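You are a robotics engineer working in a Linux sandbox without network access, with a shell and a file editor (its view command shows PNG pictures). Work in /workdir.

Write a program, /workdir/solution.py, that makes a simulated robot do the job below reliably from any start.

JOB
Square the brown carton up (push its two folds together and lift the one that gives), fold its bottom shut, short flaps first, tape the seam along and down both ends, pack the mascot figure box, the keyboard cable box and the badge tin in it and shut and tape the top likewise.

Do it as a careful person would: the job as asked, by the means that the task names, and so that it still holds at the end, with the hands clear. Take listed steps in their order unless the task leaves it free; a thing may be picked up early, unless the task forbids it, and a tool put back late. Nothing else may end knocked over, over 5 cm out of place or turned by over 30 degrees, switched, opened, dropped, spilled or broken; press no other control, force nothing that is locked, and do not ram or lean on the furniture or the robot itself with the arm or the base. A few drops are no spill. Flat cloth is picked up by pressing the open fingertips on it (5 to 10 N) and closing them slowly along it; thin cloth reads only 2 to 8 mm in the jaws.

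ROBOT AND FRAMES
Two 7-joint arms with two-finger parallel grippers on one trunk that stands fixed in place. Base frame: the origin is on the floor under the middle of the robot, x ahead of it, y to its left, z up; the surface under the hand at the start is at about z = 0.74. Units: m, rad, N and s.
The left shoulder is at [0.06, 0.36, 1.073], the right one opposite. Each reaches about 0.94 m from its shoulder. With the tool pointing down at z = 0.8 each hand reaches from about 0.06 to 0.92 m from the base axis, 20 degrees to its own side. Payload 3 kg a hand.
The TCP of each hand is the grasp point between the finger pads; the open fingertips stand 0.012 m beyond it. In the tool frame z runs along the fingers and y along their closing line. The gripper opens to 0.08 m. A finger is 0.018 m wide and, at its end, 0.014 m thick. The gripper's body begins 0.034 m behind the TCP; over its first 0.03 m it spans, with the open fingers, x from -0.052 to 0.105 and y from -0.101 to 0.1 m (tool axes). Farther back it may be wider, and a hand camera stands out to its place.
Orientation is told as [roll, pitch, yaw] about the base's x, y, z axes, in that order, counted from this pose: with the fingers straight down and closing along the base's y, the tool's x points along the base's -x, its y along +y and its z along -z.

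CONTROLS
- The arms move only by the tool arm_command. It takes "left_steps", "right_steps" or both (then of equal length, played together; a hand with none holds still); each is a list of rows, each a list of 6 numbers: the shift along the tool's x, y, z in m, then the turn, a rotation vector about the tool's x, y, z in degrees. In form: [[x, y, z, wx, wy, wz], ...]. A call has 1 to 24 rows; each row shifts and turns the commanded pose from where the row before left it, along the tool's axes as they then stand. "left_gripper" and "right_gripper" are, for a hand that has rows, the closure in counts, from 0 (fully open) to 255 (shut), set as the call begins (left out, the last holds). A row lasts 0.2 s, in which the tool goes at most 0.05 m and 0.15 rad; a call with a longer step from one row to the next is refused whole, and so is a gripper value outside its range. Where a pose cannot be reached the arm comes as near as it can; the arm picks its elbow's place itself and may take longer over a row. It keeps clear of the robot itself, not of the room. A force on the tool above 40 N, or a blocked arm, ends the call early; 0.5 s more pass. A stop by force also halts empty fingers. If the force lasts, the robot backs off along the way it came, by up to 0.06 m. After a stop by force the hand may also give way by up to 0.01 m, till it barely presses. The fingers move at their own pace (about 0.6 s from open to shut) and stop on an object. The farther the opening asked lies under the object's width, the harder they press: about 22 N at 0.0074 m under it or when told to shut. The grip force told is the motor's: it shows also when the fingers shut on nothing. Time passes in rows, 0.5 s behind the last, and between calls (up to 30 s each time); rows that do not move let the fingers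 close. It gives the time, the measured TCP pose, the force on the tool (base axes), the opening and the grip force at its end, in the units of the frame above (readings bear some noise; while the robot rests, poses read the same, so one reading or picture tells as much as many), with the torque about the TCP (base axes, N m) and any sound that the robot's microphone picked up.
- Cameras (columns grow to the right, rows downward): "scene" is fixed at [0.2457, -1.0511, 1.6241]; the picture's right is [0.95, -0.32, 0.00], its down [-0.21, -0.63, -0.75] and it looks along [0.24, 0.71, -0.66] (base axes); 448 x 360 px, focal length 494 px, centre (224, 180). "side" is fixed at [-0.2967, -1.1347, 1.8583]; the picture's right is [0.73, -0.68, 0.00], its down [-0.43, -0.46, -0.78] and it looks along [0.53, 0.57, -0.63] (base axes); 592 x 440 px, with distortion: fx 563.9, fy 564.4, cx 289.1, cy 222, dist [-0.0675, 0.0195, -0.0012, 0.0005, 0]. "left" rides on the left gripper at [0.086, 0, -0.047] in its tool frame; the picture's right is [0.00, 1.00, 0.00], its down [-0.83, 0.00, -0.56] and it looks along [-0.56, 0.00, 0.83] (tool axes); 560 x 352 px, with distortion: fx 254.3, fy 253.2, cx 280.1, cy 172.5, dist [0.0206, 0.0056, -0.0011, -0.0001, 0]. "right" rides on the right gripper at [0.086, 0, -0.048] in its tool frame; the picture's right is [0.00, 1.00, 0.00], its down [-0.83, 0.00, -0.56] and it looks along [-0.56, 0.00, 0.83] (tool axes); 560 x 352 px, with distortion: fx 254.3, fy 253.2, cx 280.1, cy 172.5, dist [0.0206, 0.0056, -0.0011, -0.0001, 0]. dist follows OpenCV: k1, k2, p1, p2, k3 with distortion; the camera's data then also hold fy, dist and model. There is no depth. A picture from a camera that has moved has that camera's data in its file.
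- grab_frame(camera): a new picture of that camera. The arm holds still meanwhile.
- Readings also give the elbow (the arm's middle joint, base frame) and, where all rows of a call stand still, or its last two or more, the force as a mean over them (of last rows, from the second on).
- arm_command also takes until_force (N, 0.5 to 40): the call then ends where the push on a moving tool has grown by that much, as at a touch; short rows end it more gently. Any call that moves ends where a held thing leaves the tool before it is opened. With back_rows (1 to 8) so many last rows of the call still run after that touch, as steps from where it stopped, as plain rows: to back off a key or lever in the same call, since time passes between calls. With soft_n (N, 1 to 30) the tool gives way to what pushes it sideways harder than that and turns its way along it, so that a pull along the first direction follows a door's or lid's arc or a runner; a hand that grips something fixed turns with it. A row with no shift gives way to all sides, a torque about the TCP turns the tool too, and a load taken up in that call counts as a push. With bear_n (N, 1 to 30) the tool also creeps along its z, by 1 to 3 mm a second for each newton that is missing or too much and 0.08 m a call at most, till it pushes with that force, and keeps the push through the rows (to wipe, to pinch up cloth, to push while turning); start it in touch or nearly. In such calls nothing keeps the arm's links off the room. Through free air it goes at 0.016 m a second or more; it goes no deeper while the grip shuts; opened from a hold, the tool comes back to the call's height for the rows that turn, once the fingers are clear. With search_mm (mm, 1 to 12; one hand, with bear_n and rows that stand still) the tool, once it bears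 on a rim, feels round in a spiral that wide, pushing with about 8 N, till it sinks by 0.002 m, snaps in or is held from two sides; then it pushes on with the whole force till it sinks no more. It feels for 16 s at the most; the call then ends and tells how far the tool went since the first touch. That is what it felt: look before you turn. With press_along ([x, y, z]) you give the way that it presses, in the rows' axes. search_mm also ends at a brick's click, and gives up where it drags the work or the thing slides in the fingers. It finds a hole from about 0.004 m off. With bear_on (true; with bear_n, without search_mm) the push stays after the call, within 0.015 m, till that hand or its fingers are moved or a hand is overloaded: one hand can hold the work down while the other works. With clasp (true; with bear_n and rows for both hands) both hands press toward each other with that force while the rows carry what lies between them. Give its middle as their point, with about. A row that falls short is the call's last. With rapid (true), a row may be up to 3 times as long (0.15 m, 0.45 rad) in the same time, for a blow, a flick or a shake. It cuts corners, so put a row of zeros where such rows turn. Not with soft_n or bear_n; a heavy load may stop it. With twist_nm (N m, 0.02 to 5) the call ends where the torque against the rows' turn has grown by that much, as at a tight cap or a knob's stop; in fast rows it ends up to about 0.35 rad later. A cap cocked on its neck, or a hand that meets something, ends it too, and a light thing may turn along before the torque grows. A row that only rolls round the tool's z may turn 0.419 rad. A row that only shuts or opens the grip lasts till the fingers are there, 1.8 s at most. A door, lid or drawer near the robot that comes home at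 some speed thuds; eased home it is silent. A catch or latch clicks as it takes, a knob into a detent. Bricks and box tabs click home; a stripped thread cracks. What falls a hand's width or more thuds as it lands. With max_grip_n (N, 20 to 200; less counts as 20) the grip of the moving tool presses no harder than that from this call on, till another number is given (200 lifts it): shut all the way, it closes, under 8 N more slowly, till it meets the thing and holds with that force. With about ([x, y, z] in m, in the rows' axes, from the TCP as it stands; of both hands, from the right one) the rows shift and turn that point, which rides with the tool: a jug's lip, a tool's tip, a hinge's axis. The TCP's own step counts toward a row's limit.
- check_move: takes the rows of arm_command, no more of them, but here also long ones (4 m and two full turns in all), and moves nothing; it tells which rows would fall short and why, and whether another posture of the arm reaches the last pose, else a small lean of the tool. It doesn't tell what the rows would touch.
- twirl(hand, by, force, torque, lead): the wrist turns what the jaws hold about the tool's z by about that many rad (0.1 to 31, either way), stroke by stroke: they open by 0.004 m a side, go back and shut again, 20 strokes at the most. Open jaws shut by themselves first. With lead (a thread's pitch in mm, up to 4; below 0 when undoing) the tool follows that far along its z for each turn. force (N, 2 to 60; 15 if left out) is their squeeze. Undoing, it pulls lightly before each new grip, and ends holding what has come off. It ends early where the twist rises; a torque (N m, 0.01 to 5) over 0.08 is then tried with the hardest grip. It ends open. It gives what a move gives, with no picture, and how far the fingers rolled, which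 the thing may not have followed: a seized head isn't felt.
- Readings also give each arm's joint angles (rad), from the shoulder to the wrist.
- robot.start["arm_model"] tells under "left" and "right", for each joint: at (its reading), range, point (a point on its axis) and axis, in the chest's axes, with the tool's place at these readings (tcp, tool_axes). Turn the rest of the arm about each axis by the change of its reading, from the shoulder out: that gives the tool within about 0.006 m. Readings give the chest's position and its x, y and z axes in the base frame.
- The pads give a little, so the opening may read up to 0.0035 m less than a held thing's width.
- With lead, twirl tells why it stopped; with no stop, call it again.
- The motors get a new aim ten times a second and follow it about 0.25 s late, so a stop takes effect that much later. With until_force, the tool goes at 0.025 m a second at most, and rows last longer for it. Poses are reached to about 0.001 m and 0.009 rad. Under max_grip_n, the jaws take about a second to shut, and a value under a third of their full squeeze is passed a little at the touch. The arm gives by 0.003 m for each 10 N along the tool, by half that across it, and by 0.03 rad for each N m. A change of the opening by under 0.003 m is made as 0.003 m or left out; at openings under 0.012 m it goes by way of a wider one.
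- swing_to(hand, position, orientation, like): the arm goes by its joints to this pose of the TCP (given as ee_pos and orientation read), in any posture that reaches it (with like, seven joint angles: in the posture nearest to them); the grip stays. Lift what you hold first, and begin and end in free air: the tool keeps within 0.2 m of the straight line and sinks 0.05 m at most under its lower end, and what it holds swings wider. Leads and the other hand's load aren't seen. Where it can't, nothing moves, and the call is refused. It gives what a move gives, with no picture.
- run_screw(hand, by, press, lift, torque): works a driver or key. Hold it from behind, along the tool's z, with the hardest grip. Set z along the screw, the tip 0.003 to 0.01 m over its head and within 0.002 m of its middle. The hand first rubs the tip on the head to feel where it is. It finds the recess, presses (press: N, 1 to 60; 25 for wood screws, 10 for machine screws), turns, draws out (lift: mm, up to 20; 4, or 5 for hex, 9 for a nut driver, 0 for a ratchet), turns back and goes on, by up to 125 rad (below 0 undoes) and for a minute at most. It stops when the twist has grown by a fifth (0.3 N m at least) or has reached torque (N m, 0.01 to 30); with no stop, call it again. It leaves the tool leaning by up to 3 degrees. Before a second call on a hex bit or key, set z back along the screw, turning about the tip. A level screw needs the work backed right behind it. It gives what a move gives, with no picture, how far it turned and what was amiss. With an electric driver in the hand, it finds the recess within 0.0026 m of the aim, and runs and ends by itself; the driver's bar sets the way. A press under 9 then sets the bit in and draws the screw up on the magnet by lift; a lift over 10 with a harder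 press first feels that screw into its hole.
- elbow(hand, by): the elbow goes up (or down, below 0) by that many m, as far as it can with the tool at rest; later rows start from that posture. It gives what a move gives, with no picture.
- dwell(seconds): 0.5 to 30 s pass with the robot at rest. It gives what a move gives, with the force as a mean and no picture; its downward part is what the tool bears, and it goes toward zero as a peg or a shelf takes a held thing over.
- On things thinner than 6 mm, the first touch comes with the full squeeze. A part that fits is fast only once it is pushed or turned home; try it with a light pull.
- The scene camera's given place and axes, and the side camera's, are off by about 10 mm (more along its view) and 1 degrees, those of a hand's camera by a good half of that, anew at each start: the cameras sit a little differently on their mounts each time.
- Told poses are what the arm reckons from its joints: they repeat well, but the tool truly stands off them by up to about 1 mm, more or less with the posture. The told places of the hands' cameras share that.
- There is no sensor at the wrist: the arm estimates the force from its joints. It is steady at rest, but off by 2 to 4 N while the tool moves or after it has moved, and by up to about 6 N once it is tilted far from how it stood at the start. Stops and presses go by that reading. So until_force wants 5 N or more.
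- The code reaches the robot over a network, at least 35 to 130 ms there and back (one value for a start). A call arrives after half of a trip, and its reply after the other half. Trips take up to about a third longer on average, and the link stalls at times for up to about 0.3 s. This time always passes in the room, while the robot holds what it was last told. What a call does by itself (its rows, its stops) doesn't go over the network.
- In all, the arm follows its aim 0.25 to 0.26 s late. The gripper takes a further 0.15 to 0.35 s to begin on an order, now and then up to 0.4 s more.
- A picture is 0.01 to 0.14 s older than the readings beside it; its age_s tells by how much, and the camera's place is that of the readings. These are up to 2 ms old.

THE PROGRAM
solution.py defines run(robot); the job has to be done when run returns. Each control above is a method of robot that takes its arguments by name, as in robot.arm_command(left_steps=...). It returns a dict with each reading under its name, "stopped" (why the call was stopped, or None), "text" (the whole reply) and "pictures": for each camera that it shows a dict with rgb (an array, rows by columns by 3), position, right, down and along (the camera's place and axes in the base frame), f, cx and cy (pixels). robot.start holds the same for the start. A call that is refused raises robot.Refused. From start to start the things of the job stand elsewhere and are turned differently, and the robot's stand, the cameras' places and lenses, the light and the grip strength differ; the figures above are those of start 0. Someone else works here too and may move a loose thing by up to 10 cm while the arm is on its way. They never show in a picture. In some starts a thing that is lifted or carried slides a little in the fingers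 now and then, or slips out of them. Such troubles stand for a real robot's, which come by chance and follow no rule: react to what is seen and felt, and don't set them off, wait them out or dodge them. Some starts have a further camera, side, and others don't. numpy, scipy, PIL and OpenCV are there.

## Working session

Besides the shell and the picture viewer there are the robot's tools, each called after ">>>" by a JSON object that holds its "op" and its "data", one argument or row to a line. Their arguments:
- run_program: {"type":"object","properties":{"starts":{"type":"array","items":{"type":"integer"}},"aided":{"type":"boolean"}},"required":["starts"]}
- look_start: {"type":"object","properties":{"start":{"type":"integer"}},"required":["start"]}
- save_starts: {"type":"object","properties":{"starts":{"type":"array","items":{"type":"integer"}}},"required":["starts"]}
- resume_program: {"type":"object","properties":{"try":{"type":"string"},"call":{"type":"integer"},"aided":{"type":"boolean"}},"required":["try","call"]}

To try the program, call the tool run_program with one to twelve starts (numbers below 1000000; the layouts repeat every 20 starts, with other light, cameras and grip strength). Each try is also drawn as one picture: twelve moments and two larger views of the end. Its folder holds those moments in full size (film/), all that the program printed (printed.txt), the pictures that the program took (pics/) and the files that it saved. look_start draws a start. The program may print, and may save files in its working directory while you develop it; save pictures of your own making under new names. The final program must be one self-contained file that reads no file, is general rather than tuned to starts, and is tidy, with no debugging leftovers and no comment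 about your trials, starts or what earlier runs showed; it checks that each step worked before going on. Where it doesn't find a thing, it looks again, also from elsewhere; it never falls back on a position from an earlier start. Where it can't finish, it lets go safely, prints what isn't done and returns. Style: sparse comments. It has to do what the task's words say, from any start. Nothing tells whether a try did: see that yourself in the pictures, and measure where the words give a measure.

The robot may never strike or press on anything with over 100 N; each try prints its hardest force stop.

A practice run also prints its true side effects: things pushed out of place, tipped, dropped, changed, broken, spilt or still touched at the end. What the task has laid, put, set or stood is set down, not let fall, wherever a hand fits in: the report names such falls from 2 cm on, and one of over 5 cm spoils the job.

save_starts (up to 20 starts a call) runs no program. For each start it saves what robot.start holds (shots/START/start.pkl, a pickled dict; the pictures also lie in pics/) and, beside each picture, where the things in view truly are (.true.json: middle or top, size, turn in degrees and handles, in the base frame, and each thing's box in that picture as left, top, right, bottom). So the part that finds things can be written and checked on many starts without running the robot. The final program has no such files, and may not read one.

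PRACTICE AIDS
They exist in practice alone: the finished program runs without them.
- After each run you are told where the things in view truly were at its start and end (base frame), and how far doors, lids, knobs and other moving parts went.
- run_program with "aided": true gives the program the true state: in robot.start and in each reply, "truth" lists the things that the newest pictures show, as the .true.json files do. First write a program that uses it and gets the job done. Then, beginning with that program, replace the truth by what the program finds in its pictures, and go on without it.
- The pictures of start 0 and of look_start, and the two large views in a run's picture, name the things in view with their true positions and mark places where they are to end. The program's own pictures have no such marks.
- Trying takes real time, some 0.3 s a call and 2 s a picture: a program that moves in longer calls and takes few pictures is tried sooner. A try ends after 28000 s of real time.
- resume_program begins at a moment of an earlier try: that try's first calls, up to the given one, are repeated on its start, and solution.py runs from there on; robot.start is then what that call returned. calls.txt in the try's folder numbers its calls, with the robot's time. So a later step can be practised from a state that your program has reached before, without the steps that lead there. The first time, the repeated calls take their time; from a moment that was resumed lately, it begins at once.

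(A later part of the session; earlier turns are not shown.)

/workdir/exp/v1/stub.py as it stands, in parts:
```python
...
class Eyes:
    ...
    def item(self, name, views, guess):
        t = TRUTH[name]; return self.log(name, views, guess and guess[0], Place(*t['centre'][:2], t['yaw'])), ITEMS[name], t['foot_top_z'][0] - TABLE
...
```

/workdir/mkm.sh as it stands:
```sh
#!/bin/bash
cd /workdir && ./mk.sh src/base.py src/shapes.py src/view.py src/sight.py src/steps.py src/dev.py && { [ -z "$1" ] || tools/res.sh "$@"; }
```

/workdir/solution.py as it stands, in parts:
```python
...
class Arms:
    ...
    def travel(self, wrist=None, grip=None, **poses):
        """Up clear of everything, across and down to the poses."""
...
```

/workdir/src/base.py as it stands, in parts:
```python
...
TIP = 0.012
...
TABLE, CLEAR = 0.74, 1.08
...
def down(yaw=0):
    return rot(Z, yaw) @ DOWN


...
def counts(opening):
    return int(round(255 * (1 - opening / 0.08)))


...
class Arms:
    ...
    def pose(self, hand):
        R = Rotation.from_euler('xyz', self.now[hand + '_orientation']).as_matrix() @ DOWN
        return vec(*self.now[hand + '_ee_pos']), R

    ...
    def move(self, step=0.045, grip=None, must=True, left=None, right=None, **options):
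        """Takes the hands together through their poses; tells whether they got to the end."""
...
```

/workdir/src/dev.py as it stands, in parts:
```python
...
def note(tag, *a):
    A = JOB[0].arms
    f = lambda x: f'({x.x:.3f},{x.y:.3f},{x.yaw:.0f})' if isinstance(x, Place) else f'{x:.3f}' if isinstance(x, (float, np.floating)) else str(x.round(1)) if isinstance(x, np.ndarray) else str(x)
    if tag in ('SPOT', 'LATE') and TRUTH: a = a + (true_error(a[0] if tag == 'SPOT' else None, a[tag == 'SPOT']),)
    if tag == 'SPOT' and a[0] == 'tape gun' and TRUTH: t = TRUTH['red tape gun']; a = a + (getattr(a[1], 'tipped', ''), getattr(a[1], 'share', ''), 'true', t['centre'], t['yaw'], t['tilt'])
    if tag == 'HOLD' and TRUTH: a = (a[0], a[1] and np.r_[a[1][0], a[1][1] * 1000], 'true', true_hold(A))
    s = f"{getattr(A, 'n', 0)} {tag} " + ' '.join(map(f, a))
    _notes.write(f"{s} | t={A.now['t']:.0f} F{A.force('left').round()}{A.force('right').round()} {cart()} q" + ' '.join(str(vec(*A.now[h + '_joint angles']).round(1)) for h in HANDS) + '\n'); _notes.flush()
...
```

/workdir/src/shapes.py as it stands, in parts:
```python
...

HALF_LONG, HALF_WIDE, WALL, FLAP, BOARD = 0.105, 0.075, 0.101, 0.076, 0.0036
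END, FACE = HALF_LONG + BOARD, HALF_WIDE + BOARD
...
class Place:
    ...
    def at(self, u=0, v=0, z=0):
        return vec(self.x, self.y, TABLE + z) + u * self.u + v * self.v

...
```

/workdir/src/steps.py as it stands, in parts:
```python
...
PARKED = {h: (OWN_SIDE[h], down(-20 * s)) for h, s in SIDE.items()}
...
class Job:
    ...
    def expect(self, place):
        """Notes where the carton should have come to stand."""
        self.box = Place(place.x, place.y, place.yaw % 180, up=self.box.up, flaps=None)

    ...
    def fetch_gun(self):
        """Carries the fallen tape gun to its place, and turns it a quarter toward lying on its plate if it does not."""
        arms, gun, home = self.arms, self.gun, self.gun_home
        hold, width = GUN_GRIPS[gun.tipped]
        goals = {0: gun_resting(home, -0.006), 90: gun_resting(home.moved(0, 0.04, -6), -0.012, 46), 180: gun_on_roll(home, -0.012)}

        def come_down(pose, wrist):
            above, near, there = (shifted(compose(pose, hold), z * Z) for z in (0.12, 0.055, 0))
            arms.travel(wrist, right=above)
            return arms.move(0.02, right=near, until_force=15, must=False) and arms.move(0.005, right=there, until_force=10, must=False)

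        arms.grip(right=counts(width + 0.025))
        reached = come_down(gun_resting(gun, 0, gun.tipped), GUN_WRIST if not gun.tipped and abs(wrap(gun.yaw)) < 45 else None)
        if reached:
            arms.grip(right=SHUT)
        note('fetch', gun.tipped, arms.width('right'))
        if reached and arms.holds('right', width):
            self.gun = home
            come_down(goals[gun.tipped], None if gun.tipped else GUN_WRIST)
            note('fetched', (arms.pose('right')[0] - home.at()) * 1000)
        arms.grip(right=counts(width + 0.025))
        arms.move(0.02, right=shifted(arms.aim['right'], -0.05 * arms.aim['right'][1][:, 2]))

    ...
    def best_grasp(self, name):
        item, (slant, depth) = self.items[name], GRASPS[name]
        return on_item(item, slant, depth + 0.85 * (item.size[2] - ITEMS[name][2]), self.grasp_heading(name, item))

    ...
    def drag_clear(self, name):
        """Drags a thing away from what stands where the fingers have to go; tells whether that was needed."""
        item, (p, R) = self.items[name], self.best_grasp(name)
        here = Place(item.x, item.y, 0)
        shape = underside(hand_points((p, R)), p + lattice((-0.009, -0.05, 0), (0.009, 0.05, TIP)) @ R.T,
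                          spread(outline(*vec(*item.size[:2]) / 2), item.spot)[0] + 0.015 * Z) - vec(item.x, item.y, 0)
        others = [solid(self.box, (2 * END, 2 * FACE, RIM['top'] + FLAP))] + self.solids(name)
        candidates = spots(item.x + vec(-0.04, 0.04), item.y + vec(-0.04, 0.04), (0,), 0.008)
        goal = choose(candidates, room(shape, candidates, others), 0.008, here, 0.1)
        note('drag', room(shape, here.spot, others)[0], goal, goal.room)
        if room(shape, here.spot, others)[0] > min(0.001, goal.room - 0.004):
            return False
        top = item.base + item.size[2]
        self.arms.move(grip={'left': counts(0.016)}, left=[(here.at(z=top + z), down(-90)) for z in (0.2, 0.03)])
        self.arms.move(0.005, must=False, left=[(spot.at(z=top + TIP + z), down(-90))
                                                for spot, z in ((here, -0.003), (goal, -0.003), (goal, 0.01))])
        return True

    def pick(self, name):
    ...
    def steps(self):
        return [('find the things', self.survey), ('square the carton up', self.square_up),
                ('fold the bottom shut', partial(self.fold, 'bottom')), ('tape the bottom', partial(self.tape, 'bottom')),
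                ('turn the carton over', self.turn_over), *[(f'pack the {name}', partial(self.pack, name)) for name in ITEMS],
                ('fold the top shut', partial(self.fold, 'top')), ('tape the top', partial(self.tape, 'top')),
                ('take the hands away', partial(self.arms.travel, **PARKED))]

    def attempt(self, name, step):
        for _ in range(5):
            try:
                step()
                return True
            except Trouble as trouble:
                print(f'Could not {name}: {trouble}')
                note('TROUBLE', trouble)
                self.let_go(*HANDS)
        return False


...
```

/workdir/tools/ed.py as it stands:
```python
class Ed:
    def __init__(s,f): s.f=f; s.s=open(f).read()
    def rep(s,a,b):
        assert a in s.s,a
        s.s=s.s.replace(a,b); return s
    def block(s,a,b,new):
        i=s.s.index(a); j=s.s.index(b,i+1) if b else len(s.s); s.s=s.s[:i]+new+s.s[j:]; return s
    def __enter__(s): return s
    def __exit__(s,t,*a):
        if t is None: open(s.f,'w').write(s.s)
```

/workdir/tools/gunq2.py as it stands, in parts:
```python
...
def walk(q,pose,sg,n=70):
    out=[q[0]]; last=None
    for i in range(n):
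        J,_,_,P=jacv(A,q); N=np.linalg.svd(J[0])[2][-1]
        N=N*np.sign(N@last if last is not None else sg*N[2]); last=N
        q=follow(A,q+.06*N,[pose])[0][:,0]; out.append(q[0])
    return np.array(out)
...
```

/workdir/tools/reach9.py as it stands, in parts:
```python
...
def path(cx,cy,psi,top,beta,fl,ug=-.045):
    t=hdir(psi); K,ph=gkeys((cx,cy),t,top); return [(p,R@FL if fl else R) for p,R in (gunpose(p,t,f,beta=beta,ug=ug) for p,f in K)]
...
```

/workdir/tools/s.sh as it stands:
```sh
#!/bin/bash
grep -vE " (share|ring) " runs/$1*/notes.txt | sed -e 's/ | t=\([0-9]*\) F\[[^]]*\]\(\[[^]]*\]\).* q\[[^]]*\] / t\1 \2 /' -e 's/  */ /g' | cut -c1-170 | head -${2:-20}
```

```bash
cd /workdir && python3 - <<'E'
import sys; sys.path.insert(0,'tools')
from ed import Ed
with Ed('src/steps.py') as e:
    e.rep("""            self.gun = home
            come_down(""","""            self.gun = home
            if gun.tipped == 180:
                arms.travel(right=PARKED['right'])
            come_down(""")
E
./mkm.sh 079_start31 tapeB tapeB; echo 'AT = 300; AFTER = "J.gun_out = True; J.gun = Place(.618, -.476, 109); Job.tape = lambda s, end: s.look_at_gun(); Job.attempt = lambda s, n, step: step() or 1"' >> solution.py
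```

```text
079_start31 call 127
```

>>> {"op": "resume_program", "data": {
  "try": "079_start31",
  "call": 300,
  "aided": true
}}

```text
start 31: the program ran to its end; ended at 579 s after 60 calls; force stops 0; side effects: none; picture: runs/084_start31/film.png
truly, at the start (base frame, m): brown carton middle [0.544, -0.07, 0.742], turned -32.0 degrees; mascot figure box middle [0.696, 0.164, 0.767], turned -92.0 degrees; brown carton inside top [0.52, -0.107, 0.818], turned -32.0 degrees; keyboard cable box middle [0.602, 0.173, 0.762], turned -96.0 degrees; badge tin middle [0.507, 0.182, 0.761], turned -96.0 degrees; prize board middle [0.602, 0.173, 0.743], turned -96.0 degrees; purple lead middle [0.705, 0.395, 0.743]; brown carton left bottom flap middle [0.473, -0.125, 0.748], turned to 0.0 degrees (shut 90.0, open 0.0); brown carton front bottom flap middle [0.496, -0.145, 0.742], turned to 0.0 degrees (shut 90.0, open 0.0); brown carton left wall middle [0.519, -0.054, 0.748], turned to 2.0 degrees (shut 90.0, open 0.0); brown carton back bottom flap middle [0.623, -0.225, 0.751], turned to 0.0 degrees (shut 90.0, open 0.0); blue lead middle [0.784, 0.395, 0.743]; brown carton back wall middle [0.671, -0.15, 0.751], turned to 178.0 degrees (shut 90.0, open 0.0); brown carton left top flap middle [0.564, 0.018, 0.748], turned to 0.0 degrees (shut 90.0, open 0.0); purple plug middle [0.684, 0.534, 0.745], turned 0.0 degrees; brown carton right bottom flap middle [0.651, -0.238, 0.744], turned to -0.0 degrees (shut 90.0, open 0.0)
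truly, at the end (base frame, m): brown carton middle [0.601, -0.048, 0.866], turned 123.0 degrees; mascot figure box middle [0.696, 0.164, 0.767], turned -92.0 degrees; brown carton inside top [0.536, -0.09, 0.911], turned 123.0 degrees; keyboard cable box middle [0.602, 0.173, 0.762], turned -96.0 degrees; badge tin middle [0.507, 0.182, 0.761], turned -96.0 degrees; brown carton right bottom flap middle [0.499, -0.033, 0.913], turned to 90.0 degrees (shut 90.0, open 0.0); brown carton front bottom flap middle [0.569, -0.069, 0.917], turned to 90.3 degrees (shut 90.0, open 0.0); brown carton back bottom flap middle [0.504, -0.111, 0.917], turned to 90.3 degrees (shut 90.0, open 0.0); brown carton right wall middle [0.478, -0.001, 0.866], turned to 89.9 degrees (shut 90.0, open 0.0); brown carton left bottom flap middle [0.574, -0.148, 0.913], turned to 90.0 degrees (shut 90.0, open 0.0); brown carton back wall middle [0.472, -0.132, 0.866], turned to 90.1 degrees (shut 90.0, open 0.0); brown carton right top flap middle [0.478, -0.001, 0.782], turned to -0.0 degrees (shut 90.0, open 0.0); brown carton left wall middle [0.595, -0.18, 0.866], turned to 89.9 degrees (shut 90.0, open 0.0); red tape gun middle [0.571, -0.416, 0.769], turned 11.0 degrees; brown carton front top flap middle [0.6, -0.049, 0.778], turned to 0.6 degrees (shut 90.0, open 0.0); brown carton back top flap middle [0.472, -0.132, 0.778], turned to -0.6 degrees (shut 90.0, open 0.0)
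truly, parts that move: brown carton left bottom flap turns from 90 (shut) to 0 (open) degrees: 0 at the start, 0 to 90 on the way, 90 at the end; brown carton front bottom flap turns from 90 (shut) to 0 (open) degrees: 0 at the start, 0 to 90.3 on the way, 90.3 at the end; brown carton left wall turns from 90 (shut) to 0 (open) degrees: 2 at the start, 2 to 89.9 on the way, 89.9 at the end; brown carton back bottom flap turns from 90 (shut) to 0 (open) degrees: 0 at the start, 0 to 90.3 on the way, 90.3 at the end; brown carton back wall turns from 90 (shut) to 0 (open) degrees: 178 at the start, 90.1 to 178 on the way, 90.1 at the end; brown carton left top flap turns from 90 (shut) to 0 (open) degrees: 0 at the start, 0 to 0.2 on the way, 0.2 at the end; brown carton right bottom flap turns from 90 (shut) to 0 (open) degrees: -0 at the start, -0 to 90 on the way, 90 at the end; brown carton right wall turns from 90 (shut) to 0 (open) degrees: 89.9 at the start, 89.9 to 89.9 on the way, 89.9 at the end
Done
```

```bash
cd /workdir && tools/s.sh 084 40
```

```text
300 ==== tapeB t482 [ 1. 2. -1.] [-0.2 0.2 -0.2 1.8 0. 1.4 -0.8]
306 SPOT tape gun (0.618,-0.476,109) err -2,1,0.7 180 0.760 true [0.617, -0.474, 0.768] 152.000 178 t487 [ 0. 0. -1.] [-0.2 0.2 -0.2 1.9 0. 1.3 -0.8]
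313 fetch 180 0.022 t502 [2. 0. 1.] [-0.3 0.9 0. 1.4 0.1 1.2 0.1]
320 fetched [-32.2 -1.4 128.7] t520 [ 3. -0. -4.] [-1.3 0.6 0.9 2.3 0.8 1. -3.6]
328 SPOT tape gun (0.335,-0.479,155) err 172,29,-18.7 90 0.566 true [0.509, -0.461, 0.788] 15.000 90 t532 [ 2. 0. -1.] [-0.3 0. 0.1 2.1 0. 1.3 -0.7]
334 SPOT tape gun (0.510,-0.462,-7) err 1,-1,-0.0 90 0.843 true [0.509, -0.461, 0.788] 15.000 90 t539 [ 1. -0. 0.] [-0.7 -0.1 0.3 2.2 -0.1 1.5 -0.9]
340 SPOT tape gun (0.511,-0.462,-7) err 2,-1,-0.3 90 0.865 true [0.509, -0.461, 0.788] 15.000 90 t544 [ 0. -0. 0.] [-0.6 -0.1 0.2 2.2 -0. 1.4 -0.8]
347 fetch 90 0.054 t558 [ 3. 0. -0.] [-0.2 0.3 0.2 2.5 1.4 0.1 -1.7]
352 fetched [26.1 28.2 74.8] t570 [ 2. 1. -2.] [-0.7 0.6 0.5 2.1 0.7 0.9 -1.2]
360 SPOT tape gun (0.573,-0.418,11) err 1,-2,-0.5 0 0.894 true [0.571, -0.416, 0.769] 11.000 0 t579 [-0. -0. -1.] [-0.3 -0. -0. 2.1 0. 1.3 -0.7]
```

```bash
cd /workdir && cat mk.sh && cat > final.sh <<'E'
#!/bin/bash
cd /workdir && cat src/base.py src/shapes.py src/view.py src/sight.py src/steps.py | grep -vE '^\s*note\(' > solution.py && python3 - <<'P'
import ast,re,builtins,collections
s=open('solution.py').read(); t=ast.parse(s); compile(s,'s','exec')
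assert 'note' not in s.replace('Notes where',''), 'note left'
words=collections.Counter(re.findall(r'[A-Za-z_]\w*',s))
defs=set()
for n in ast.walk(t):
    if isinstance(n,(ast.FunctionDef,ast.ClassDef)): defs.add(n.name)
    if isinstance(n,ast.Name) and isinstance(n.ctx,ast.Store): defs.add(n.id)
    if isinstance(n,ast.arg): defs.add(n.arg)
    if isinstance(n,ast.alias): defs.add(n.asname or n.name)
    if isinstance(n,ast.ExceptHandler) and n.name: defs.add(n.name)
print('once only:',[d for d in defs if words[d]<2])
print('undefined:',{n.id for n in ast.walk(t) if isinstance(n,ast.Name) and n.id not in defs and not hasattr(builtins,n.id)})
for f in ast.walk(t):
    if isinstance(f,ast.FunctionDef):
        st={n.id for n in ast.walk(f) if isinstance(n,ast.Name) and isinstance(n.ctx,ast.Store)}|{a.arg for a in f.args.args}
        ld={n.id for n in ast.walk(f) if isinstance(n,ast.Name) and isinstance(n.ctx,ast.Load)}
        u=st-ld-{'_','self'}
        if u: print('unused in',f.name,u)
print(len(s.splitlines()),'lines; longest',max(map(len,s.splitlines())))
P
E
chmod +x final.sh && ./final.sh; awk 'length>130' solution.py | wc -l
```

```text
#!/bin/bash
cat "$@" > /workdir/solution.py && python3 -m py_compile /workdir/solution.py
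once only: ['WALL', 'run']
undefined: set()
1657 lines; longest 142
12
```

```bash
cd /workdir && sed -i 's/HALF_LONG, HALF_WIDE, WALL, FLAP, BOARD = 0.105, 0.075, 0.101, 0.076, 0.0036/HALF_LONG, HALF_WIDE, FLAP, BOARD = 0.105, 0.075, 0.076, 0.0036/' src/shapes.py && cat tools/w.sh; tools/w.sh 079_start27 640 700; tools/w.sh 079_start35 630 690
```

```text
#!/bin/bash
# w.sh run from to: notes between two calls, with right joints
awk -v a=$2 -v b=$3 '$1>=a && $1<=b && $2!="share" && $2!="ring"' runs/$1*/notes.txt | sed -e 's/ | t=[0-9]* F\[[^]]*\]/ F/' -e 's/ C\[\([^]]*\)\] \([-0-9.]*\).* q\[[^]]*\]/ C\2 q/' -e 's/  */ /g' -e 's/\[ /[/g' -e 's/\. / /g' -e 's/\.\]/]/g' -e 's/rip[rip, ]*rip/R/' -e 's/; the commanded[^[]*//' -e 's/hand out of reach, approached as far as the arm can//' | cut -c1-${4:-150}
643 SPOT carton (0.461,-0.224,91) err -1,0,0.3 F[-2 0 -1] C-89.0 q [-0.1 -0.6 -0 2.6 0 1.3 -1.1]
643 inside teal 0.000 F[-2 0 -1] C-89.0 q [-0.1 -0.6 -0 2.6 0 1.3 -1.1]
648 SPOT carton (0.463,-0.223,91) err -1,-1,0.2 F[-2 -0 -0] C-89.0 q [-0 -0.4 -0 2.3 -0 1.4 -1.2]
648 inside teal 0.000 F[-2 -0 -0] C-89.0 q [-0 -0.4 -0 2.3 -0 1.4 -1.2]
648 home (0.462,-0.223,91) 0.021 0.020 F[-2 -0 -0] C-89.0 q [-0 -0.4 -0 2.3 -0 1.4 -1.2]
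653 SPOT keyboard cable box (0.451,-0.003,136) err -1,-0,-0.3 F[-0 0 1] C-89.0 q [-0.3 -0.7 0 2.5 0.2 1.5 -0.8]
657 SPOT keyboard cable box (0.451,-0.004,135) err -2,0,-0.5 F[-2 -1 0] C-89.0 q [-0.3 -0.7 0 2.5 0.2 1.5 -0.8]
657 drag -0.004 (0.459,-0.012,0) 0.007 F[-2 -1 0] C-89.0 q [-0.3 -0.7 0 2.5 0.2 1.5 -0.8]
659 STOP stopped in row 8 (left hand): the force on the tool passed its limit at 40 N (the readings are from after the stop)[] F[-2 -2 2] C-89.0 q [-0
663 SPOT keyboard cable box (0.452,-0.005,136) err -2,0,-0.5 F[-2 -1 1] C-89.0 q [-0.3 -0.7 0 2.5 0.2 1.5 -0.8]
663 drag -0.003 (0.460,-0.013,0) 0.007 F[-2 -1 1] C-89.0 q [-0.3 -0.7 0 2.5 0.2 1.5 -0.8]
669 SPOT keyboard cable box (0.453,-0.007,135) err -2,0,-0.6 F[-1 -1 1] C-89.0 q [-0.3 -0.7 0 2.5 0.2 1.5 -0.8]
669 drag -0.001 (0.461,-0.015,0) 0.007 F[-1 -1 1] C-89.0 q [-0.3 -0.7 0 2.5 0.2 1.5 -0.8]
671 STOP stopped in row 9 (left hand): the force on the tool passed its limit at 40 N (the readings are from after the stop)[] F[-0 0 0] C-89.0 q [-0.
675 SPOT keyboard cable box (0.455,-0.009,135) err -2,0,-0.7 F[-1 -1 -1] C-89.0 q [-0.3 -0.7 0 2.5 0.2 1.5 -0.8]
675 drag 0.001 (0.455,-0.017,0) 0.007 F[-1 -1 -1] C-89.0 q [-0.3 -0.7 0 2.5 0.2 1.5 -0.8]
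677 LATE (0.455,-0.009,136) 0.001 err -2,0,-0.4 F[-1 -1 -0] C-89.0 q [-0.3 -0.7 0 2.5 0.2 1.5 -0.8]
681 picked keyboard cable box 0.049 F[-2 -1 1] C-89.0 q [-0.3 -0.7 0 2.5 0.2 1.5 -0.8]
682 LATE (0.462,-0.222,91) 0.002 err 0,-1,0.0 F[-2 -1 1] C-89.0 q [-0.3 -0.7 0 2.5 0.2 1.5 -0.8]
685 placed keyboard cable box [-36.9 16.3 93.5] F[-3 0 0] C-89.0 q [-0.3 -0.7 0 2.5 0.2 1.5 -0.8]
693 SPOT carton (0.461,-0.228,92) err 1,1,-0.4 F[-1 -0 0] C-88.0 q [-0.1 -0.6 -0 2.6 0 1.3 -1.1]
693 inside teal 1582.515 F[-1 -0 0] C-88.0 q [-0.1 -0.6 -0 2.6 0 1.3 -1.1]
693 inside teal 1582.515 F[-1 -0 0] C-88.0 q [-0.1 -0.6 -0 2.6 0 1.3 -1.1]
693 ==== badg F[-1 -0 0] C-88.0 q [-0.1 -0.6 -0 2.6 0 1.3 -1.1]
696 SPOT carton (0.461,-0.229,92) err 0,1,-0.4 F[0 -1 1] C-88.0 q [-0.1 -0.6 -0 2.6 0 1.3 -1.1]
696 home (0.462,-0.223,91) 0.021 0.017 F[0 -1 1] C-88.0 q [-0.1 -0.6 -0 2.6 0 1.3 -1.1]
698 IDROP AT 12 F[-0 -2 -1] C-88.0 q [-0.3 -0.6 0 2.5 0.2 1.5 -0.9]
630 LATE (0.472,-0.215,91) 0.003 err 2,2,-0.2 F[1 1 0] C-89.0 q [-0.3 -0.6 -0 2.5 0.2 1.5 -0.8]
633 IDROPPED [459.3 140.6 1009.7] 0.000 F[1 0 0] C-89.0 q [-0.3 -0.6 -0 2.5 0.2 1.5 -0.8]
639 SPOT carton (0.471,-0.217,91) err 0,2,0.2 F[1 1 1] C-89.0 q [-0 -0.6 -0 2.5 0 1.2 -1.1]
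639 inside teal 0.000 F[1 1 1] C-89.0 q [-0 -0.6 -0 2.5 0 1.2 -1.1]
644 SPOT carton (0.472,-0.218,91) err -0,2,0.1 F[2 -1 1] C-89.0 q [-0 -0.3 -0 2.3 -0 1.4 -1.2]
644 inside teal 0.000 F[2 -1 1] C-89.0 q [-0 -0.3 -0 2.3 -0 1.4 -1.2]
644 home (0.474,-0.218,91) 0.015 0.015 F[2 -1 1] C-89.0 q [-0 -0.3 -0 2.3 -0 1.4 -1.2]
649 SPOT keyboard cable box (0.407,0.089,25) err -3,4,-0.0 F[2 1 0] C-89.0 q [-0.3 -0.6 -0 2.5 0.2 1.5 -0.8]
649 drag 0.001 (0.407,0.099,0) 0.008 F[2 1 0] C-89.0 q [-0.3 -0.6 -0 2.5 0.2 1.5 -0.8]
650 STOP stopped in row 15 (left hand): the force on the tool passed its limit at 40 N (the readings are from after the stop)[] F[1 3 1] C-89.0 q [-0.
650 TROUBLE stopped in row 15 (left hand): the force on the tool passed its limit at 40 N (the readings are from after the stop)[1 3 1] C-89.0 q [-0.3
659 SPOT carton (0.471,-0.217,91) err 0,2,0.2 F[1 0 1] C-89.0 q [-0 -0.6 -0 2.5 0 1.2 -1.1]
659 inside teal 0.000 F[1 0 1] C-89.0 q [-0 -0.6 -0 2.5 0 1.2 -1.1]
664 SPOT carton (0.472,-0.218,91) err -0,2,0.1 F[1 1 0] C-89.0 q [-0 -0.3 -0 2.3 -0 1.4 -1.2]
664 inside teal 0.000 F[1 1 0] C-89.0 q [-0 -0.3 -0 2.3 -0 1.4 -1.2]
664 home (0.474,-0.218,91) 0.015 0.015 F[1 1 0] C-89.0 q [-0 -0.3 -0 2.3 -0 1.4 -1.2]
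669 SPOT keyboard cable box (0.409,0.089,24) err -2,3,0.3 F[0 1 1] C-89.0 q [-0.3 -0.6 -0 2.5 0.2 1.5 -0.8]
669 drag 0.002 (0.409,0.100,0) 0.009 F[0 1 1] C-89.0 q [-0.3 -0.6 -0 2.5 0.2 1.5 -0.8]
671 LATE None None ? F[0 0 0] C-89.0 q [-0.3 -0.6 -0 2.5 0.2 1.5 -0.8]
679 SPOT keyboard cable box (0.408,0.091,27) err -2,3,0.5 F[0 1 1] C-89.0 q [-0.3 -0.6 -0 2.5 0.2 1.5 -0.8]
679 drag 0.003 (0.408,0.101,0) 0.012 F[0 1 1] C-89.0 q [-0.3 -0.6 -0 2.5 0.2 1.5 -0.8]
681 LATE None None ? F[0 2 0] C-89.0 q [-0.3 -0.6 -0 2.5 0.2 1.5 -0.8]
689 SPOT keyboard cable box (0.407,0.093,29) err -1,4,0.1 F[1 1 0] C-89.0 q [-0.3 -0.6 -0 2.5 0.2 1.5 -0.8]
689 drag 0.005 (0.407,0.096,0) 0.007 F[1 1 0] C-89.0 q [-0.3 -0.6 -0 2.5 0.2 1.5 -0.8]
```

```bash
cd /workdir && python3 - <<'E'
import sys; sys.path.insert(0,'tools')
from ed import Ed
with Ed('src/steps.py') as e:
    e.rep("""        item, (p, R) = self.items[name], self.best_grasp(name)
        here =""","""        arms, item, (p, R) = self.arms, self.items[name], self.best_grasp(name)
        here =""")
    e.rep("""        top = item.base + item.size[2]
        self.arms.move(grip={'left': counts(0.016)}, left=[(here.at(z=top + z), down(-90)) for z in (0.2, 0.03)])
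        self.arms.move(0.005, must=False, left=[(spot.at(z=top + TIP + z), down(-90))
                                                for spot, z in ((here, -0.003), (goal, -0.003), (goal, 0.01))])
        return True
""","""        top, R = item.base + item.size[2] + TIP, down(-90)
        arms.move(grip={'left': counts(0.016)}, left=[(here.at(z=z), R) for z in (0.25, 0.13)])
        arms.move(0.005, left=(here.at(z=top - 0.008), R), until_force=7, must=False)
        top = arms.pose('left')[0][2] - TABLE
        note('drag at', top * 1000, (item.base + item.size[2] + TIP) * 1000)
        arms.move(0.005, must=False, left=[(spot.at(z=top + z), R) for spot, z in ((here, -0.003), (goal, -0.003), (goal, 0.01))])
        return True
""")
    e.rep("except Trouble as trouble:","except (Trouble, ValueError, cv2.error) as trouble:")
E
grep -l " drag " runs/076*/notes.txt runs/074*/notes.txt | head -20; grep -h " drag " runs/076*/notes.txt runs/074*/notes.txt | cut -c1-60 | awk '$3<0.002'; grep -H " drag " runs/076*/notes.txt runs/074*/notes.txt | cut -c1-80 | awk '$3<0.002'
```

```text
runs/076_start32/notes.txt
runs/076_start33/notes.txt
runs/076_start34/notes.txt
runs/076_start37/notes.txt
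runs/076_start38/notes.txt
runs/076_start39/notes.txt
runs/076_start46/notes.txt
runs/076_start50/notes.txt
runs/076_start51/notes.txt
runs/074_start20/notes.txt
runs/074_start21/notes.txt
runs/074_start23/notes.txt
runs/074_start25/notes.txt
runs/074_start26/notes.txt
runs/074_start28/notes.txt
runs/074_start29/notes.txt
runs/074_start31/notes.txt
runs/074_start35/notes.txt
```

```bash
cd /workdir && ./final.sh && cp solution.py exp/final_v1.py
```

```text
once only: ['run']
undefined: set()
1658 lines; longest 142
```

>>> {"op": "run_program", "data": {
  "starts": [100,101,102,103,104,105,106,107,108,109,110,111],
  "aided": false
}}

```text
start 100: the program ran to its end; ended at 1035 s after 643 calls; force stops 0; side effects: none; picture: runs/085_start100/film.png
truly, at the start (base frame, m): brown carton middle [0.515, -0.175, 0.742], turned -90.0 degrees; mascot figure box middle [0.445, 0.006, 0.767], turned 174.0 degrees; brown carton inside top [0.47, -0.175, 0.818], turned -90.0 degrees; keyboard cable box middle [0.461, 0.1, 0.762], turned 170.0 degrees; badge tin middle [0.477, 0.194, 0.761], turned 170.0 degrees; prize board middle [0.461, 0.1, 0.743], turned 170.0 degrees; brown carton back top flap middle [0.604, -0.325, 0.751], turned to 0.0 degrees (shut 90.0, open 0.0); brown carton back wall middle [0.515, -0.325, 0.751], turned to 178.0 degrees (shut 90.0, open 0.0); brown carton right top flap middle [0.6, -0.355, 0.744], turned to -0.0 degrees (shut 90.0, open 0.0); brown carton right wall middle [0.515, -0.355, 0.744], turned to 2.0 degrees (shut 90.0, open 0.0); brown carton front top flap middle [0.604, -0.175, 0.742], turned to 0.0 degrees (shut 90.0, open 0.0); brown carton back bottom flap middle [0.426, -0.325, 0.751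], turned to 0.0 degrees (shut 90.0, open 0.0); brown carton left top flap middle [0.6, -0.145, 0.748], turned to 0.0 degrees (shut 90.0, open 0.0); brown carton left wall middle [0.515, -0.145, 0.748], turned to 2.0 degrees (shut 90.0, open 0.0); purple lead middle [0.655, 0.295, 0.743]; brown carton right bottom flap middle [0.43, -0.355, 0.744], turned to -0.0 degrees (shut 90.0, open 0.0)
truly, at the end (base frame, m): brown carton middle [0.564, -0.179, 0.792], turned -57.0 degrees; mascot figure box middle [0.5, -0.194, 0.767], turned -147.0 degrees; brown carton inside top [0.499, -0.22, 0.748], turned -57.0 degrees; keyboard cable box middle [0.536, -0.239, 0.763], turned -149.0 degrees; badge tin middle [0.535, -0.203, 0.8], turned 71.0 degrees; red tape gun middle [0.536, -0.525, 0.769], turned 10.0 degrees; brown carton right top flap middle [0.537, -0.278, 0.839], turned to 90.0 degrees (shut 90.0, open 0.0); brown carton back top flap middle [0.467, -0.242, 0.843], turned to 90.3 degrees (shut 90.0, open 0.0); brown carton right wall middle [0.557, -0.31, 0.792], turned to 89.9 degrees (shut 90.0, open 0.0); prize board middle [0.461, 0.1, 0.743], turned 170.0 degrees; brown carton back wall middle [0.435, -0.262, 0.792], turned to 90.1 degrees (shut 90.0, open 0.0); brown carton front top flap middle [0.532, -0.199, 0.843], turned to 90.3 degrees (shut 90.0, open 0.0); purple lead middle [0.655, 0.295, 0.743]; brown carton right bottom flap middle [0.537, -0.278, 0.745], turned to 89.7 degrees (shut 90.0, open 0.0); brown carton left top flap middle [0.462, -0.163, 0.839], turned to 90.0 degrees (shut 90.0, open 0.0); brown carton back bottom flap middle [0.467, -0.242, 0.742], turned to 90.0 degrees (shut 90.0, open 0.0)
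truly, parts that move: brown carton back top flap turns from 90 (shut) to 0 (open) degrees: 0 at the start, -0.8 to 90.3 on the way, 90.3 at the end; brown carton back wall turns from 90 (shut) to 0 (open) degrees: 178 at the start, 45 to 178 on the way, 90.1 at the end; brown carton right top flap turns from 90 (shut) to 0 (open) degrees: -0 at the start, -1.5 to 123.6 on the way, 90 at the end; brown carton right wall turns from 90 (shut) to 0 (open) degrees: 2 at the start, 2 to 135 on the way, 89.9 at the end; brown carton front top flap turns from 90 (shut) to 0 (open) degrees: 0 at the start, -2 to 90.3 on the way, 90.3 at the end; brown carton back bottom flap turns from 90 (shut) to 0 (open) degrees: 0 at the start, 0 to 90.3 on the way, 90 at the end; brown carton left top flap turns from 90 (shut) to 0 (open) degrees: 0 at the start, -3.5 to 116.8 on the way, 90 at the end; brown carton left wall turns from 90 (shut) to 0 (open) degrees: 2 at the start, 2 to 135 on the way, 89.9 at the end
Done

start 101: the program ran to its end; ended at 968 s after 596 calls; force stops 0; side effects: none; picture: runs/085_start101/film.png
truly, at the start (base frame, m): brown carton middle [0.544, -0.041, 0.742], turned -106.0 degrees; mascot figure box middle [0.609, 0.194, 0.767], turned 95.0 degrees; brown carton inside top [0.501, -0.029, 0.818], turned -106.0 degrees; keyboard cable box middle [0.704, 0.196, 0.762], turned 91.0 degrees; badge tin middle [0.799, 0.198, 0.761], turned 91.0 degrees; brown carton back top flap middle [0.588, -0.21, 0.751], turned to 0.0 degrees (shut 90.0, open 0.0); brown carton right top flap middle [0.576, -0.238, 0.744], turned to -0.0 degrees (shut 90.0, open 0.0); brown carton front top flap middle [0.629, -0.066, 0.742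], turned to 0.0 degrees (shut 90.0, open 0.0); brown carton left top flap middle [0.634, -0.036, 0.748], turned to 0.0 degrees (shut 90.0, open 0.0); brown carton back wall middle [0.503, -0.185, 0.751], turned to 178.0 degrees (shut 90.0, open 0.0); brown carton right wall middle [0.494, -0.214, 0.744], turned to 2.0 degrees (shut 90.0, open 0.0); brown carton left wall middle [0.552, -0.012, 0.748], turned to 2.0 degrees (shut 90.0, open 0.0); prize board middle [0.704, 0.196, 0.743], turned 91.0 degrees; red tape gun middle [0.616, -0.411, 0.769], turned 13.0 degrees; carton leaflet middle [0.936, -0.147, 0.873], turned -80.0 degrees; brown carton back bottom flap middle [0.417, -0.161, 0.751], turned to 0.0 degrees (shut 90.0, open 0.0)
truly, at the end (base frame, m): brown carton middle [0.6, -0.032, 0.792], turned -57.0 degrees; mascot figure box middle [0.534, -0.045, 0.767], turned 33.0 degrees; brown carton inside top [0.536, -0.074, 0.748], turned -57.0 degrees; keyboard cable box middle [0.57, -0.089, 0.763], turned 31.0 degrees; badge tin middle [0.576, -0.067, 0.798], turned 110.0 degrees; brown carton left top flap middle [0.498, -0.016, 0.839], turned to 90.0 degrees (shut 90.0, open 0.0); brown carton left wall middle [0.477, 0.016, 0.792], turned to 89.8 degrees (shut 90.0, open 0.0); red tape gun middle [0.619, -0.413, 0.769], turned 14.0 degrees; brown carton front top flap middle [0.568, -0.053, 0.843], turned to 90.3 degrees (shut 90.0, open 0.0); brown carton back top flap middle [0.503, -0.095, 0.843], turned to 90.3 degrees (shut 90.0, open 0.0); brown carton left bottom flap middle [0.498, -0.016, 0.745], turned to 89.7 degrees (shut 90.0, open 0.0); prize board middle [0.704, 0.196, 0.743], turned 91.0 degrees
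truly, parts that move: brown carton back top flap turns from 90 (shut) to 0 (open) degrees: 0 at the start, -0.9 to 90.3 on the way, 90.3 at the end; brown carton right top flap turns from 90 (shut) to 0 (open) degrees: -0 at the start, -0.7 to 112.2 on the way, 90 at the end; brown carton front top flap turns from 90 (shut) to 0 (open) degrees: 0 at the start, 0 to 90.3 on the way, 90.3 at the end; brown carton left top flap turns from 90 (shut) to 0 (open) degrees: 0 at the start, -4.1 to 124.7 on the way, 90 at the end; brown carton back wall turns from 90 (shut) to 0 (open) degrees: 178 at the start, 45 to 178 on the way, 90.2 at the end; brown carton right wall turns from 90 (shut) to 0 (open) degrees: 2 at the start, 2 to 135 on the way, 89.8 at the end; brown carton left wall turns from 90 (shut) to 0 (open) degrees: 2 at the start, 2 to 135 on the way, 89.8 at the end; brown carton back bottom flap turns from 90 (shut) to 0 (open) degrees: 0 at the start, -0.6 to 90.3 on the way, 90 at the end
Done

start 102: the program ran to its end; ended at 1078 s after 669 calls; force stops 0; side effects: none; picture: runs/085_start102/film.png
truly, at the start (base frame, m): mascot figure box middle [0.322, 0.142, 0.767], turned 88.0 degrees; brown carton inside top [0.37, -0.075, 0.818], turned -90.0 degrees; keyboard cable box middle [0.416, 0.132, 0.762], turned 84.0 degrees; badge tin middle [0.51, 0.122, 0.761], turned 84.0 degrees; carton leaflet middle [0.787, -0.148, 0.873], turned -80.0 degrees; brown carton back top flap middle [0.504, -0.225, 0.751], turned to 0.0 degrees (shut 90.0, open 0.0); purple lead middle [0.555, 0.395, 0.743]; brown carton front top flap middle [0.504, -0.075, 0.742], turned to 0.0 degrees (shut 90.0, open 0.0); blue lead middle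 [0.634, 0.395, 0.743]; brown carton left top flap middle [0.5, -0.045, 0.748], turned to 0.0 degrees (shut 90.0, open 0.0); prize board middle [0.416, 0.132, 0.743], turned 84.0 degrees; brown carton back wall middle [0.415, -0.225, 0.751], turned to 178.0 degrees (shut 90.0, open 0.0); field recorder middle [0.78, 0.285, 0.77], turned -90.0 degrees; brown carton right wall middle [0.415, -0.255, 0.744], turned to 2.0 degrees (shut 90.0, open 0.0); red tape gun middle [0.434, -0.409, 0.769], turned 17.0 degrees; brown carton left wall middle [0.415, -0.045, 0.748], turned to 2.0 degrees (shut 90.0, open 0.0)
truly, at the end (base frame, m): brown carton middle [0.517, -0.06, 0.792], turned -57.0 degrees; mascot figure box middle [0.451, -0.072, 0.768], turned 33.0 degrees; brown carton inside top [0.453, -0.102, 0.748], turned -57.0 degrees; keyboard cable box middle [0.488, -0.117, 0.763], turned 33.0 degrees; badge tin middle [0.492, -0.095, 0.798], turned -14.0 degrees; red tape gun middle [0.435, -0.407, 0.769], turned 17.0 degrees; prize board middle [0.416, 0.132, 0.743], turned 84.0 degrees; purple t-shirt middle [0.663, -0.611, 0.784], its own corners (two of the hem, then the upper outer ends) [[0.655, -0.518, 0.743], [0.681, -0.622, 0.742], [0.534, -0.531, 0.752], [0.722, -0.543, 0.741]], the middle of its top edge [0.631, -0.722, 0.745], 12% lying open; brown carton left top flap middle [0.415, -0.045, 0.839], turned to 90.0 degrees (shut 90.0, open 0.0); brown carton left wall middle [0.394, -0.013, 0.792], turned to 89.9 degrees (shut 90.0, open 0.0); purple lead middle [0.555, 0.395, 0.743]; brown carton front top flap middle [0.485, -0.081, 0.843], turned to 90.3 degrees (shut 90.0, open 0.0); blue lead middle [0.634, 0.395, 0.743]; brown carton right top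 flap middle [0.49, -0.16, 0.839], turned to 90.0 degrees (shut 90.0, open 0.0); brown carton right wall middle [0.511, -0.192, 0.792], turned to 89.9 degrees (shut 90.0, open 0.0); brown carton back top flap middle [0.42, -0.123, 0.843], turned to 90.3 degrees (shut 90.0, open 0.0)
truly, parts that move: brown carton back top flap turns from 90 (shut) to 0 (open) degrees: 0 at the start, -0.7 to 90.3 on the way, 90.3 at the end; brown carton front top flap turns from 90 (shut) to 0 (open) degrees: 0 at the start, -2 to 90.3 on the way, 90.3 at the end; brown carton left top flap turns from 90 (shut) to 0 (open) degrees: 0 at the start, -5.1 to 116.6 on the way, 90 at the end; brown carton back wall turns from 90 (shut) to 0 (open) degrees: 178 at the start, 45 to 178 on the way, 90.1 at the end; brown carton right wall turns from 90 (shut) to 0 (open) degrees: 2 at the start, 2 to 135 on the way, 89.9 at the end; brown carton left wall turns from 90 (shut) to 0 (open) degrees: 2 at the start, 2 to 135 on the way, 89.9 at the end; brown carton right bottom flap turns from 90 (shut) to 0 (open) degrees: -0 at the start, -0 to 121.3 on the way, 89.7 at the end; brown carton back bottom flap turns from 90 (shut) to 0 (open) degrees: 0 at the start, -0.4 to 90.3 on the way, 90 at the end
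Done

start 103: the program ran to its end; ended at 1151 s after 733 calls; force stops 1, the hardest at 42 N; side effects: none; picture: runs/085_start103/film.png
truly, at the start (base frame, m): brown carton middle [0.493, -0.116, 0.742], turned -69.0 degrees; mascot figure box middle [0.609, 0.124, 0.767], turned -84.0 degrees; brown carton inside top [0.451, -0.132, 0.818], turned -69.0 degrees; keyboard cable box middle [0.514, 0.12, 0.762], turned -88.0 degrees; badge tin middle [0.419, 0.117, 0.761], turned -88.0 degrees; prize board middle [0.514, 0.12, 0.743], turned -88.0 degrees; purple lead middle [0.655, 0.345, 0.743]; red tape gun middle [0.556, -0.464, 0.769], turned 6.0 degrees; blue lead middle [0.734, 0.345, 0.743]; brown carton right wall middle [0.557, -0.284, 0.744], turned to 2.0 degrees (shut 90.0, open 0.0); brown carton back wall middle [0.546, -0.256, 0.751], turned to 178.0 degrees (shut 90.0, open 0.0); field recorder middle [0.88, 0.235, 0.77], turned -90.0 degrees; brown carton back top flap middle [0.629, -0.224, 0.751], turned to 0.0 degrees (shut 90.0, open 0.0); brown carton right bottom flap middle [0.478, -0.315, 0.744], turned to -0.0 degrees (shut 90.0, open 0.0); brown carton back bottom flap middle [0.463, -0.288, 0.751], turned to 0.0 degrees (shut 90.0, open 0.0); brown carton left top flap middle [0.561, -0.058, 0.748], turned to 0.0 degrees (shut 90.0, open 0.0)
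truly, at the end (base frame, m): brown carton middle [0.555, -0.099, 0.792], turned -57.0 degrees; mascot figure box middle [0.491, -0.113, 0.767], turned -147.0 degrees; brown carton inside top [0.491, -0.141, 0.748], turned -57.0 degrees; keyboard cable box middle [0.525, -0.16, 0.763], turned -149.0 degrees; badge tin middle [0.529, -0.127, 0.799], turned 171.0 degrees; red tape gun middle [0.556, -0.465, 0.769], turned 6.0 degrees; prize board middle [0.514, 0.12, 0.743], turned -88.0 degrees; brown carton right top flap middle [0.528, -0.199, 0.839], turned to 90.0 degrees (shut 90.0, open 0.0); brown carton left top flap middle [0.453, -0.084, 0.839], turned to 90.0 degrees (shut 90.0, open 0.0); brown carton left wall middle [0.432, -0.052, 0.792], turned to 89.9 degrees (shut 90.0, open 0.0); brown carton right wall middle [0.549, -0.231, 0.792], turned to 89.9 degrees (shut 90.0, open 0.0); purple lead middle [0.655, 0.345, 0.743]; brown carton back top flap middle [0.458, -0.162, 0.843], turned to 90.3 degrees (shut 90.0, open 0.0); brown carton back wall middle [0.426, -0.183, 0.792], turned to 90.1 degrees (shut 90.0, open 0.0); purple t-shirt middle [0.763, -0.661, 0.784], its own corners (two of the hem, then the upper outer ends) [[0.755, -0.568, 0.743], [0.781, -0.672, 0.742], [0.634, -0.581, 0.752], [0.822, -0.593, 0.741]], the middle of its top edge [0.731, -0.772, 0.745], 12% lying open
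truly, parts that move: brown carton right wall turns from 90 (shut) to 0 (open) degrees: 2 at the start, 2 to 135 on the way, 89.9 at the end; brown carton back wall turns from 90 (shut) to 0 (open) degrees: 178 at the start, 45 to 178 on the way, 90.1 at the end; brown carton back top flap turns from 90 (shut) to 0 (open) degrees: 0 at the start, -0.1 to 90.3 on the way, 90.3 at the end; brown carton right bottom flap turns from 90 (shut) to 0 (open) degrees: -0 at the start, -0 to 123.5 on the way, 89.7 at the end; brown carton back bottom flap turns from 90 (shut) to 0 (open) degrees: 0 at the start, 0 to 90.3 on the way, 90 at the end; brown carton left top flap turns from 90 (shut) to 0 (open) degrees: 0 at the start, -3.2 to 115.8 on the way, 90 at the end; brown carton front top flap turns from 90 (shut) to 0 (open) degrees: 0 at the start, -2.1 to 90.3 on the way, 90.3 at the end; brown carton left wall turns from 90 (shut) to 0 (open) degrees: 2 at the start, 2 to 135 on the way, 89.9 at the end
Could not tape the top: stopped in row 5 (right hand): the force on the tool passed its limit at 42 N (the readings are from after the stop); the commanded pose is now the measured one
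Done

start 104: the program ran to its end; ended at 969 s after 618 calls; force stops 0; side effects: none; picture: runs/085_start104/film.png
truly, at the start (base frame, m): brown carton middle [0.409, -0.116, 0.742], turned -87.0 degrees; mascot figure box middle [0.512, 0.142, 0.767], turned -83.0 degrees; brown carton inside top [0.364, -0.118, 0.818], turned -87.0 degrees; keyboard cable box middle [0.417, 0.137, 0.762], turned -87.0 degrees; badge tin middle [0.323, 0.131, 0.761], turned -87.0 degrees; brown carton back top flap middle [0.506, -0.26, 0.751], turned to 0.0 degrees (shut 90.0, open 0.0); carton leaflet middle [0.754, -0.21, 0.873], turned -92.0 degrees; blue lead middle [0.634, 0.345, 0.743]; brown carton back wall middle [0.418, -0.265, 0.751], turned to 178.0 degrees (shut 90.0, open 0.0); purple lead middle [0.555, 0.345, 0.743]; brown carton right wall middle [0.419, -0.295, 0.744], turned to 2.0 degrees (shut 90.0, open 0.0); field recorder middle [0.78, 0.235, 0.77], turned -90.0 degrees; brown carton front top flap middle [0.497, -0.11, 0.742], turned to 0.0 degrees (shut 90.0, open 0.0); red tape gun middle [0.43, -0.448, 0.769], turned 7.0 degrees; brown carton left top flap middle [0.492, -0.08, 0.748], turned to 0.0 degrees (shut 90.0, open 0.0); headphone amp middle [0.78, 0.365, 0.777], turned -90.0 degrees
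truly, at the end (base frame, m): brown carton middle [0.52, -0.059, 0.792], turned -57.0 degrees; mascot figure box middle [0.456, -0.072, 0.767], turned -147.0 degrees; brown carton inside top [0.456, -0.101, 0.748], turned -57.0 degrees; keyboard cable box middle [0.493, -0.12, 0.763], turned -148.0 degrees; badge tin middle [0.497, -0.092, 0.798], turned 171.0 degrees; red tape gun middle [0.429, -0.447, 0.769], turned 7.0 degrees; prize board middle [0.417, 0.137, 0.743], turned -87.0 degrees; purple lead middle [0.555, 0.345, 0.743]; brown carton left top flap middle [0.418, -0.044, 0.839], turned to 90.0 degrees (shut 90.0, open 0.0); purple t-shirt middle [0.663, -0.661, 0.784], its own corners (two of the hem, then the upper outer ends) [[0.655, -0.568, 0.743], [0.681, -0.672, 0.742], [0.534, -0.581, 0.752], [0.722, -0.593, 0.741]], the middle of its top edge [0.631, -0.772, 0.745], 12% lying open; brown carton left wall middle [0.397, -0.012, 0.792], turned to 89.9 degrees (shut 90.0, open 0.0); blue lead middle [0.634, 0.345, 0.743]; brown carton front top flap middle [0.488, -0.08, 0.843], turned to 90.3 degrees (shut 90.0, open 0.0); purple plug middle [0.534, 0.485, 0.745], turned 0.0 degrees; brown carton right top flap middle [0.493, -0.159, 0.839], turned to 90.0 degrees (shut 90.0, open 0.0); purple plug middle [0.576, 0.485, 0.745], turned 0.0 degrees
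truly, parts that move: brown carton back top flap turns from 90 (shut) to 0 (open) degrees: 0 at the start, -0.9 to 90.3 on the way, 90.3 at the end; brown carton back wall turns from 90 (shut) to 0 (open) degrees: 178 at the start, 45 to 178 on the way, 90.1 at the end; brown carton right wall turns from 90 (shut) to 0 (open) degrees: 2 at the start, 2 to 135 on the way, 89.9 at the end; brown carton front top flap turns from 90 (shut) to 0 (open) degrees: 0 at the start, -2.1 to 90.3 on the way, 90.3 at the end; brown carton left top flap turns from 90 (shut) to 0 (open) degrees: 0 at the start, -3.6 to 120.2 on the way, 90 at the end; brown carton right bottom flap turns from 90 (shut) to 0 (open) degrees: -0 at the start, -0 to 119.4 on the way, 89.7 at the end; brown carton back bottom flap turns from 90 (shut) to 0 (open) degrees: 0 at the start, -0.3 to 90.3 on the way, 90 at the end; brown carton right top flap turns from 90 (shut) to 0 (open) degrees: -0 at the start, -0.8 to 112.4 on the way, 90 at the end
Done

start 105: the program ran to its end; ended at 971 s after 612 calls; force stops 0; side effects: none; picture: runs/085_start105/film.png
truly, at the start (base frame, m): mascot figure box middle [0.405, 0.078, 0.767], turned -158.0 degrees; brown carton inside top [0.399, -0.127, 0.818], turned -101.0 degrees; keyboard cable box middle [0.376, 0.168, 0.762], turned -162.0 degrees; badge tin middle [0.347, 0.259, 0.761], turned -162.0 degrees; field recorder middle [0.78, 0.235, 0.77], turned -90.0 degrees; blue lead middle [0.634, 0.345, 0.743]; purple lead middle [0.555, 0.345, 0.743]; carton leaflet middle [0.765, -0.214, 0.873], turned -87.0 degrees; headphone amp middle [0.78, 0.365, 0.777], turned -90.0 degrees; brown carton front top flap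 middle [0.53, -0.153, 0.742], turned to 0.0 degrees (shut 90.0, open 0.0); brown carton left top flap middle [0.532, -0.122, 0.748], turned to 0.0 degrees (shut 90.0, open 0.0); brown carton back top flap middle [0.502, -0.3, 0.751], turned to 0.0 degrees (shut 90.0, open 0.0); blue plug middle [0.614, 0.495, 0.747], turned 0.0 degrees; blue plug middle [0.656, 0.495, 0.747], turned 0.0 degrees; purple plug middle [0.576, 0.485, 0.745], turned 0.0 degrees; brown carton left wall middle [0.448, -0.106, 0.748], turned to 2.0 degrees (shut 90.0, open 0.0)
truly, at the end (base frame, m): brown carton middle [0.529, -0.085, 0.792], turned -57.0 degrees; mascot figure box middle [0.464, -0.097, 0.767], turned -147.0 degrees; brown carton inside top [0.464, -0.126, 0.748], turned -57.0 degrees; keyboard cable box middle [0.5, -0.143, 0.763], turned -149.0 degrees; badge tin middle [0.508, -0.122, 0.798], turned 103.0 degrees; red tape gun middle [0.472, -0.485, 0.769], turned 5.0 degrees; prize board middle [0.377, 0.174, 0.743], turned -161.0 degrees; purple lead middle [0.555, 0.345, 0.743]; purple t-shirt middle [0.663, -0.661, 0.784], its own corners (two of the hem, then the upper outer ends) [[0.655, -0.568, 0.743], [0.681, -0.672, 0.742], [0.534, -0.581, 0.752], [0.722, -0.593, 0.741]], the middle of its top edge [0.631, -0.772, 0.745], 12% lying open; brown carton left top flap middle [0.427, -0.069, 0.839], turned to 90.0 degrees (shut 90.0, open 0.0); brown carton left wall middle [0.406, -0.037, 0.792], turned to 89.8 degrees (shut 90.0, open 0.0); blue lead middle [0.634, 0.345, 0.743]; brown carton right top flap middle [0.501, -0.184, 0.839], turned to 90.0 degrees (shut 90.0, open 0.0); brown carton right wall middle [0.522, -0.217, 0.792], turned to 89.8 degrees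 (shut 90.0, open 0.0); purple plug middle [0.534, 0.485, 0.745], turned 0.0 degrees; brown carton front top flap middle [0.497, -0.106, 0.843], turned to 90.3 degrees (shut 90.0, open 0.0)
truly, parts that move: brown carton front top flap turns from 90 (shut) to 0 (open) degrees: 0 at the start, 0 to 90.3 on the way, 90.3 at the end; brown carton left top flap turns from 90 (shut) to 0 (open) degrees: 0 at the start, -4.4 to 117.9 on the way, 90 at the end; brown carton back top flap turns from 90 (shut) to 0 (open) degrees: 0 at the start, -0.7 to 90.3 on the way, 90.3 at the end; brown carton left wall turns from 90 (shut) to 0 (open) degrees: 2 at the start, 2 to 135 on the way, 89.8 at the end; brown carton back wall turns from 90 (shut) to 0 (open) degrees: 178 at the start, 45 to 178 on the way, 90.2 at the end; brown carton right wall turns from 90 (shut) to 0 (open) degrees: 2 at the start, 2 to 135 on the way, 89.8 at the end; brown carton left bottom flap turns from 90 (shut) to 0 (open) degrees: 0 at the start, 0 to 121 on the way, 89.7 at the end; brown carton right bottom flap turns from 90 (shut) to 0 (open) degrees: -0 at the start, -0 to 122 on the way, 89.7 at the end
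Done

start 106: the program ran to its end; ended at 1033 s after 615 calls; force stops 0; side effects: none; picture: runs/085_start106/film.png
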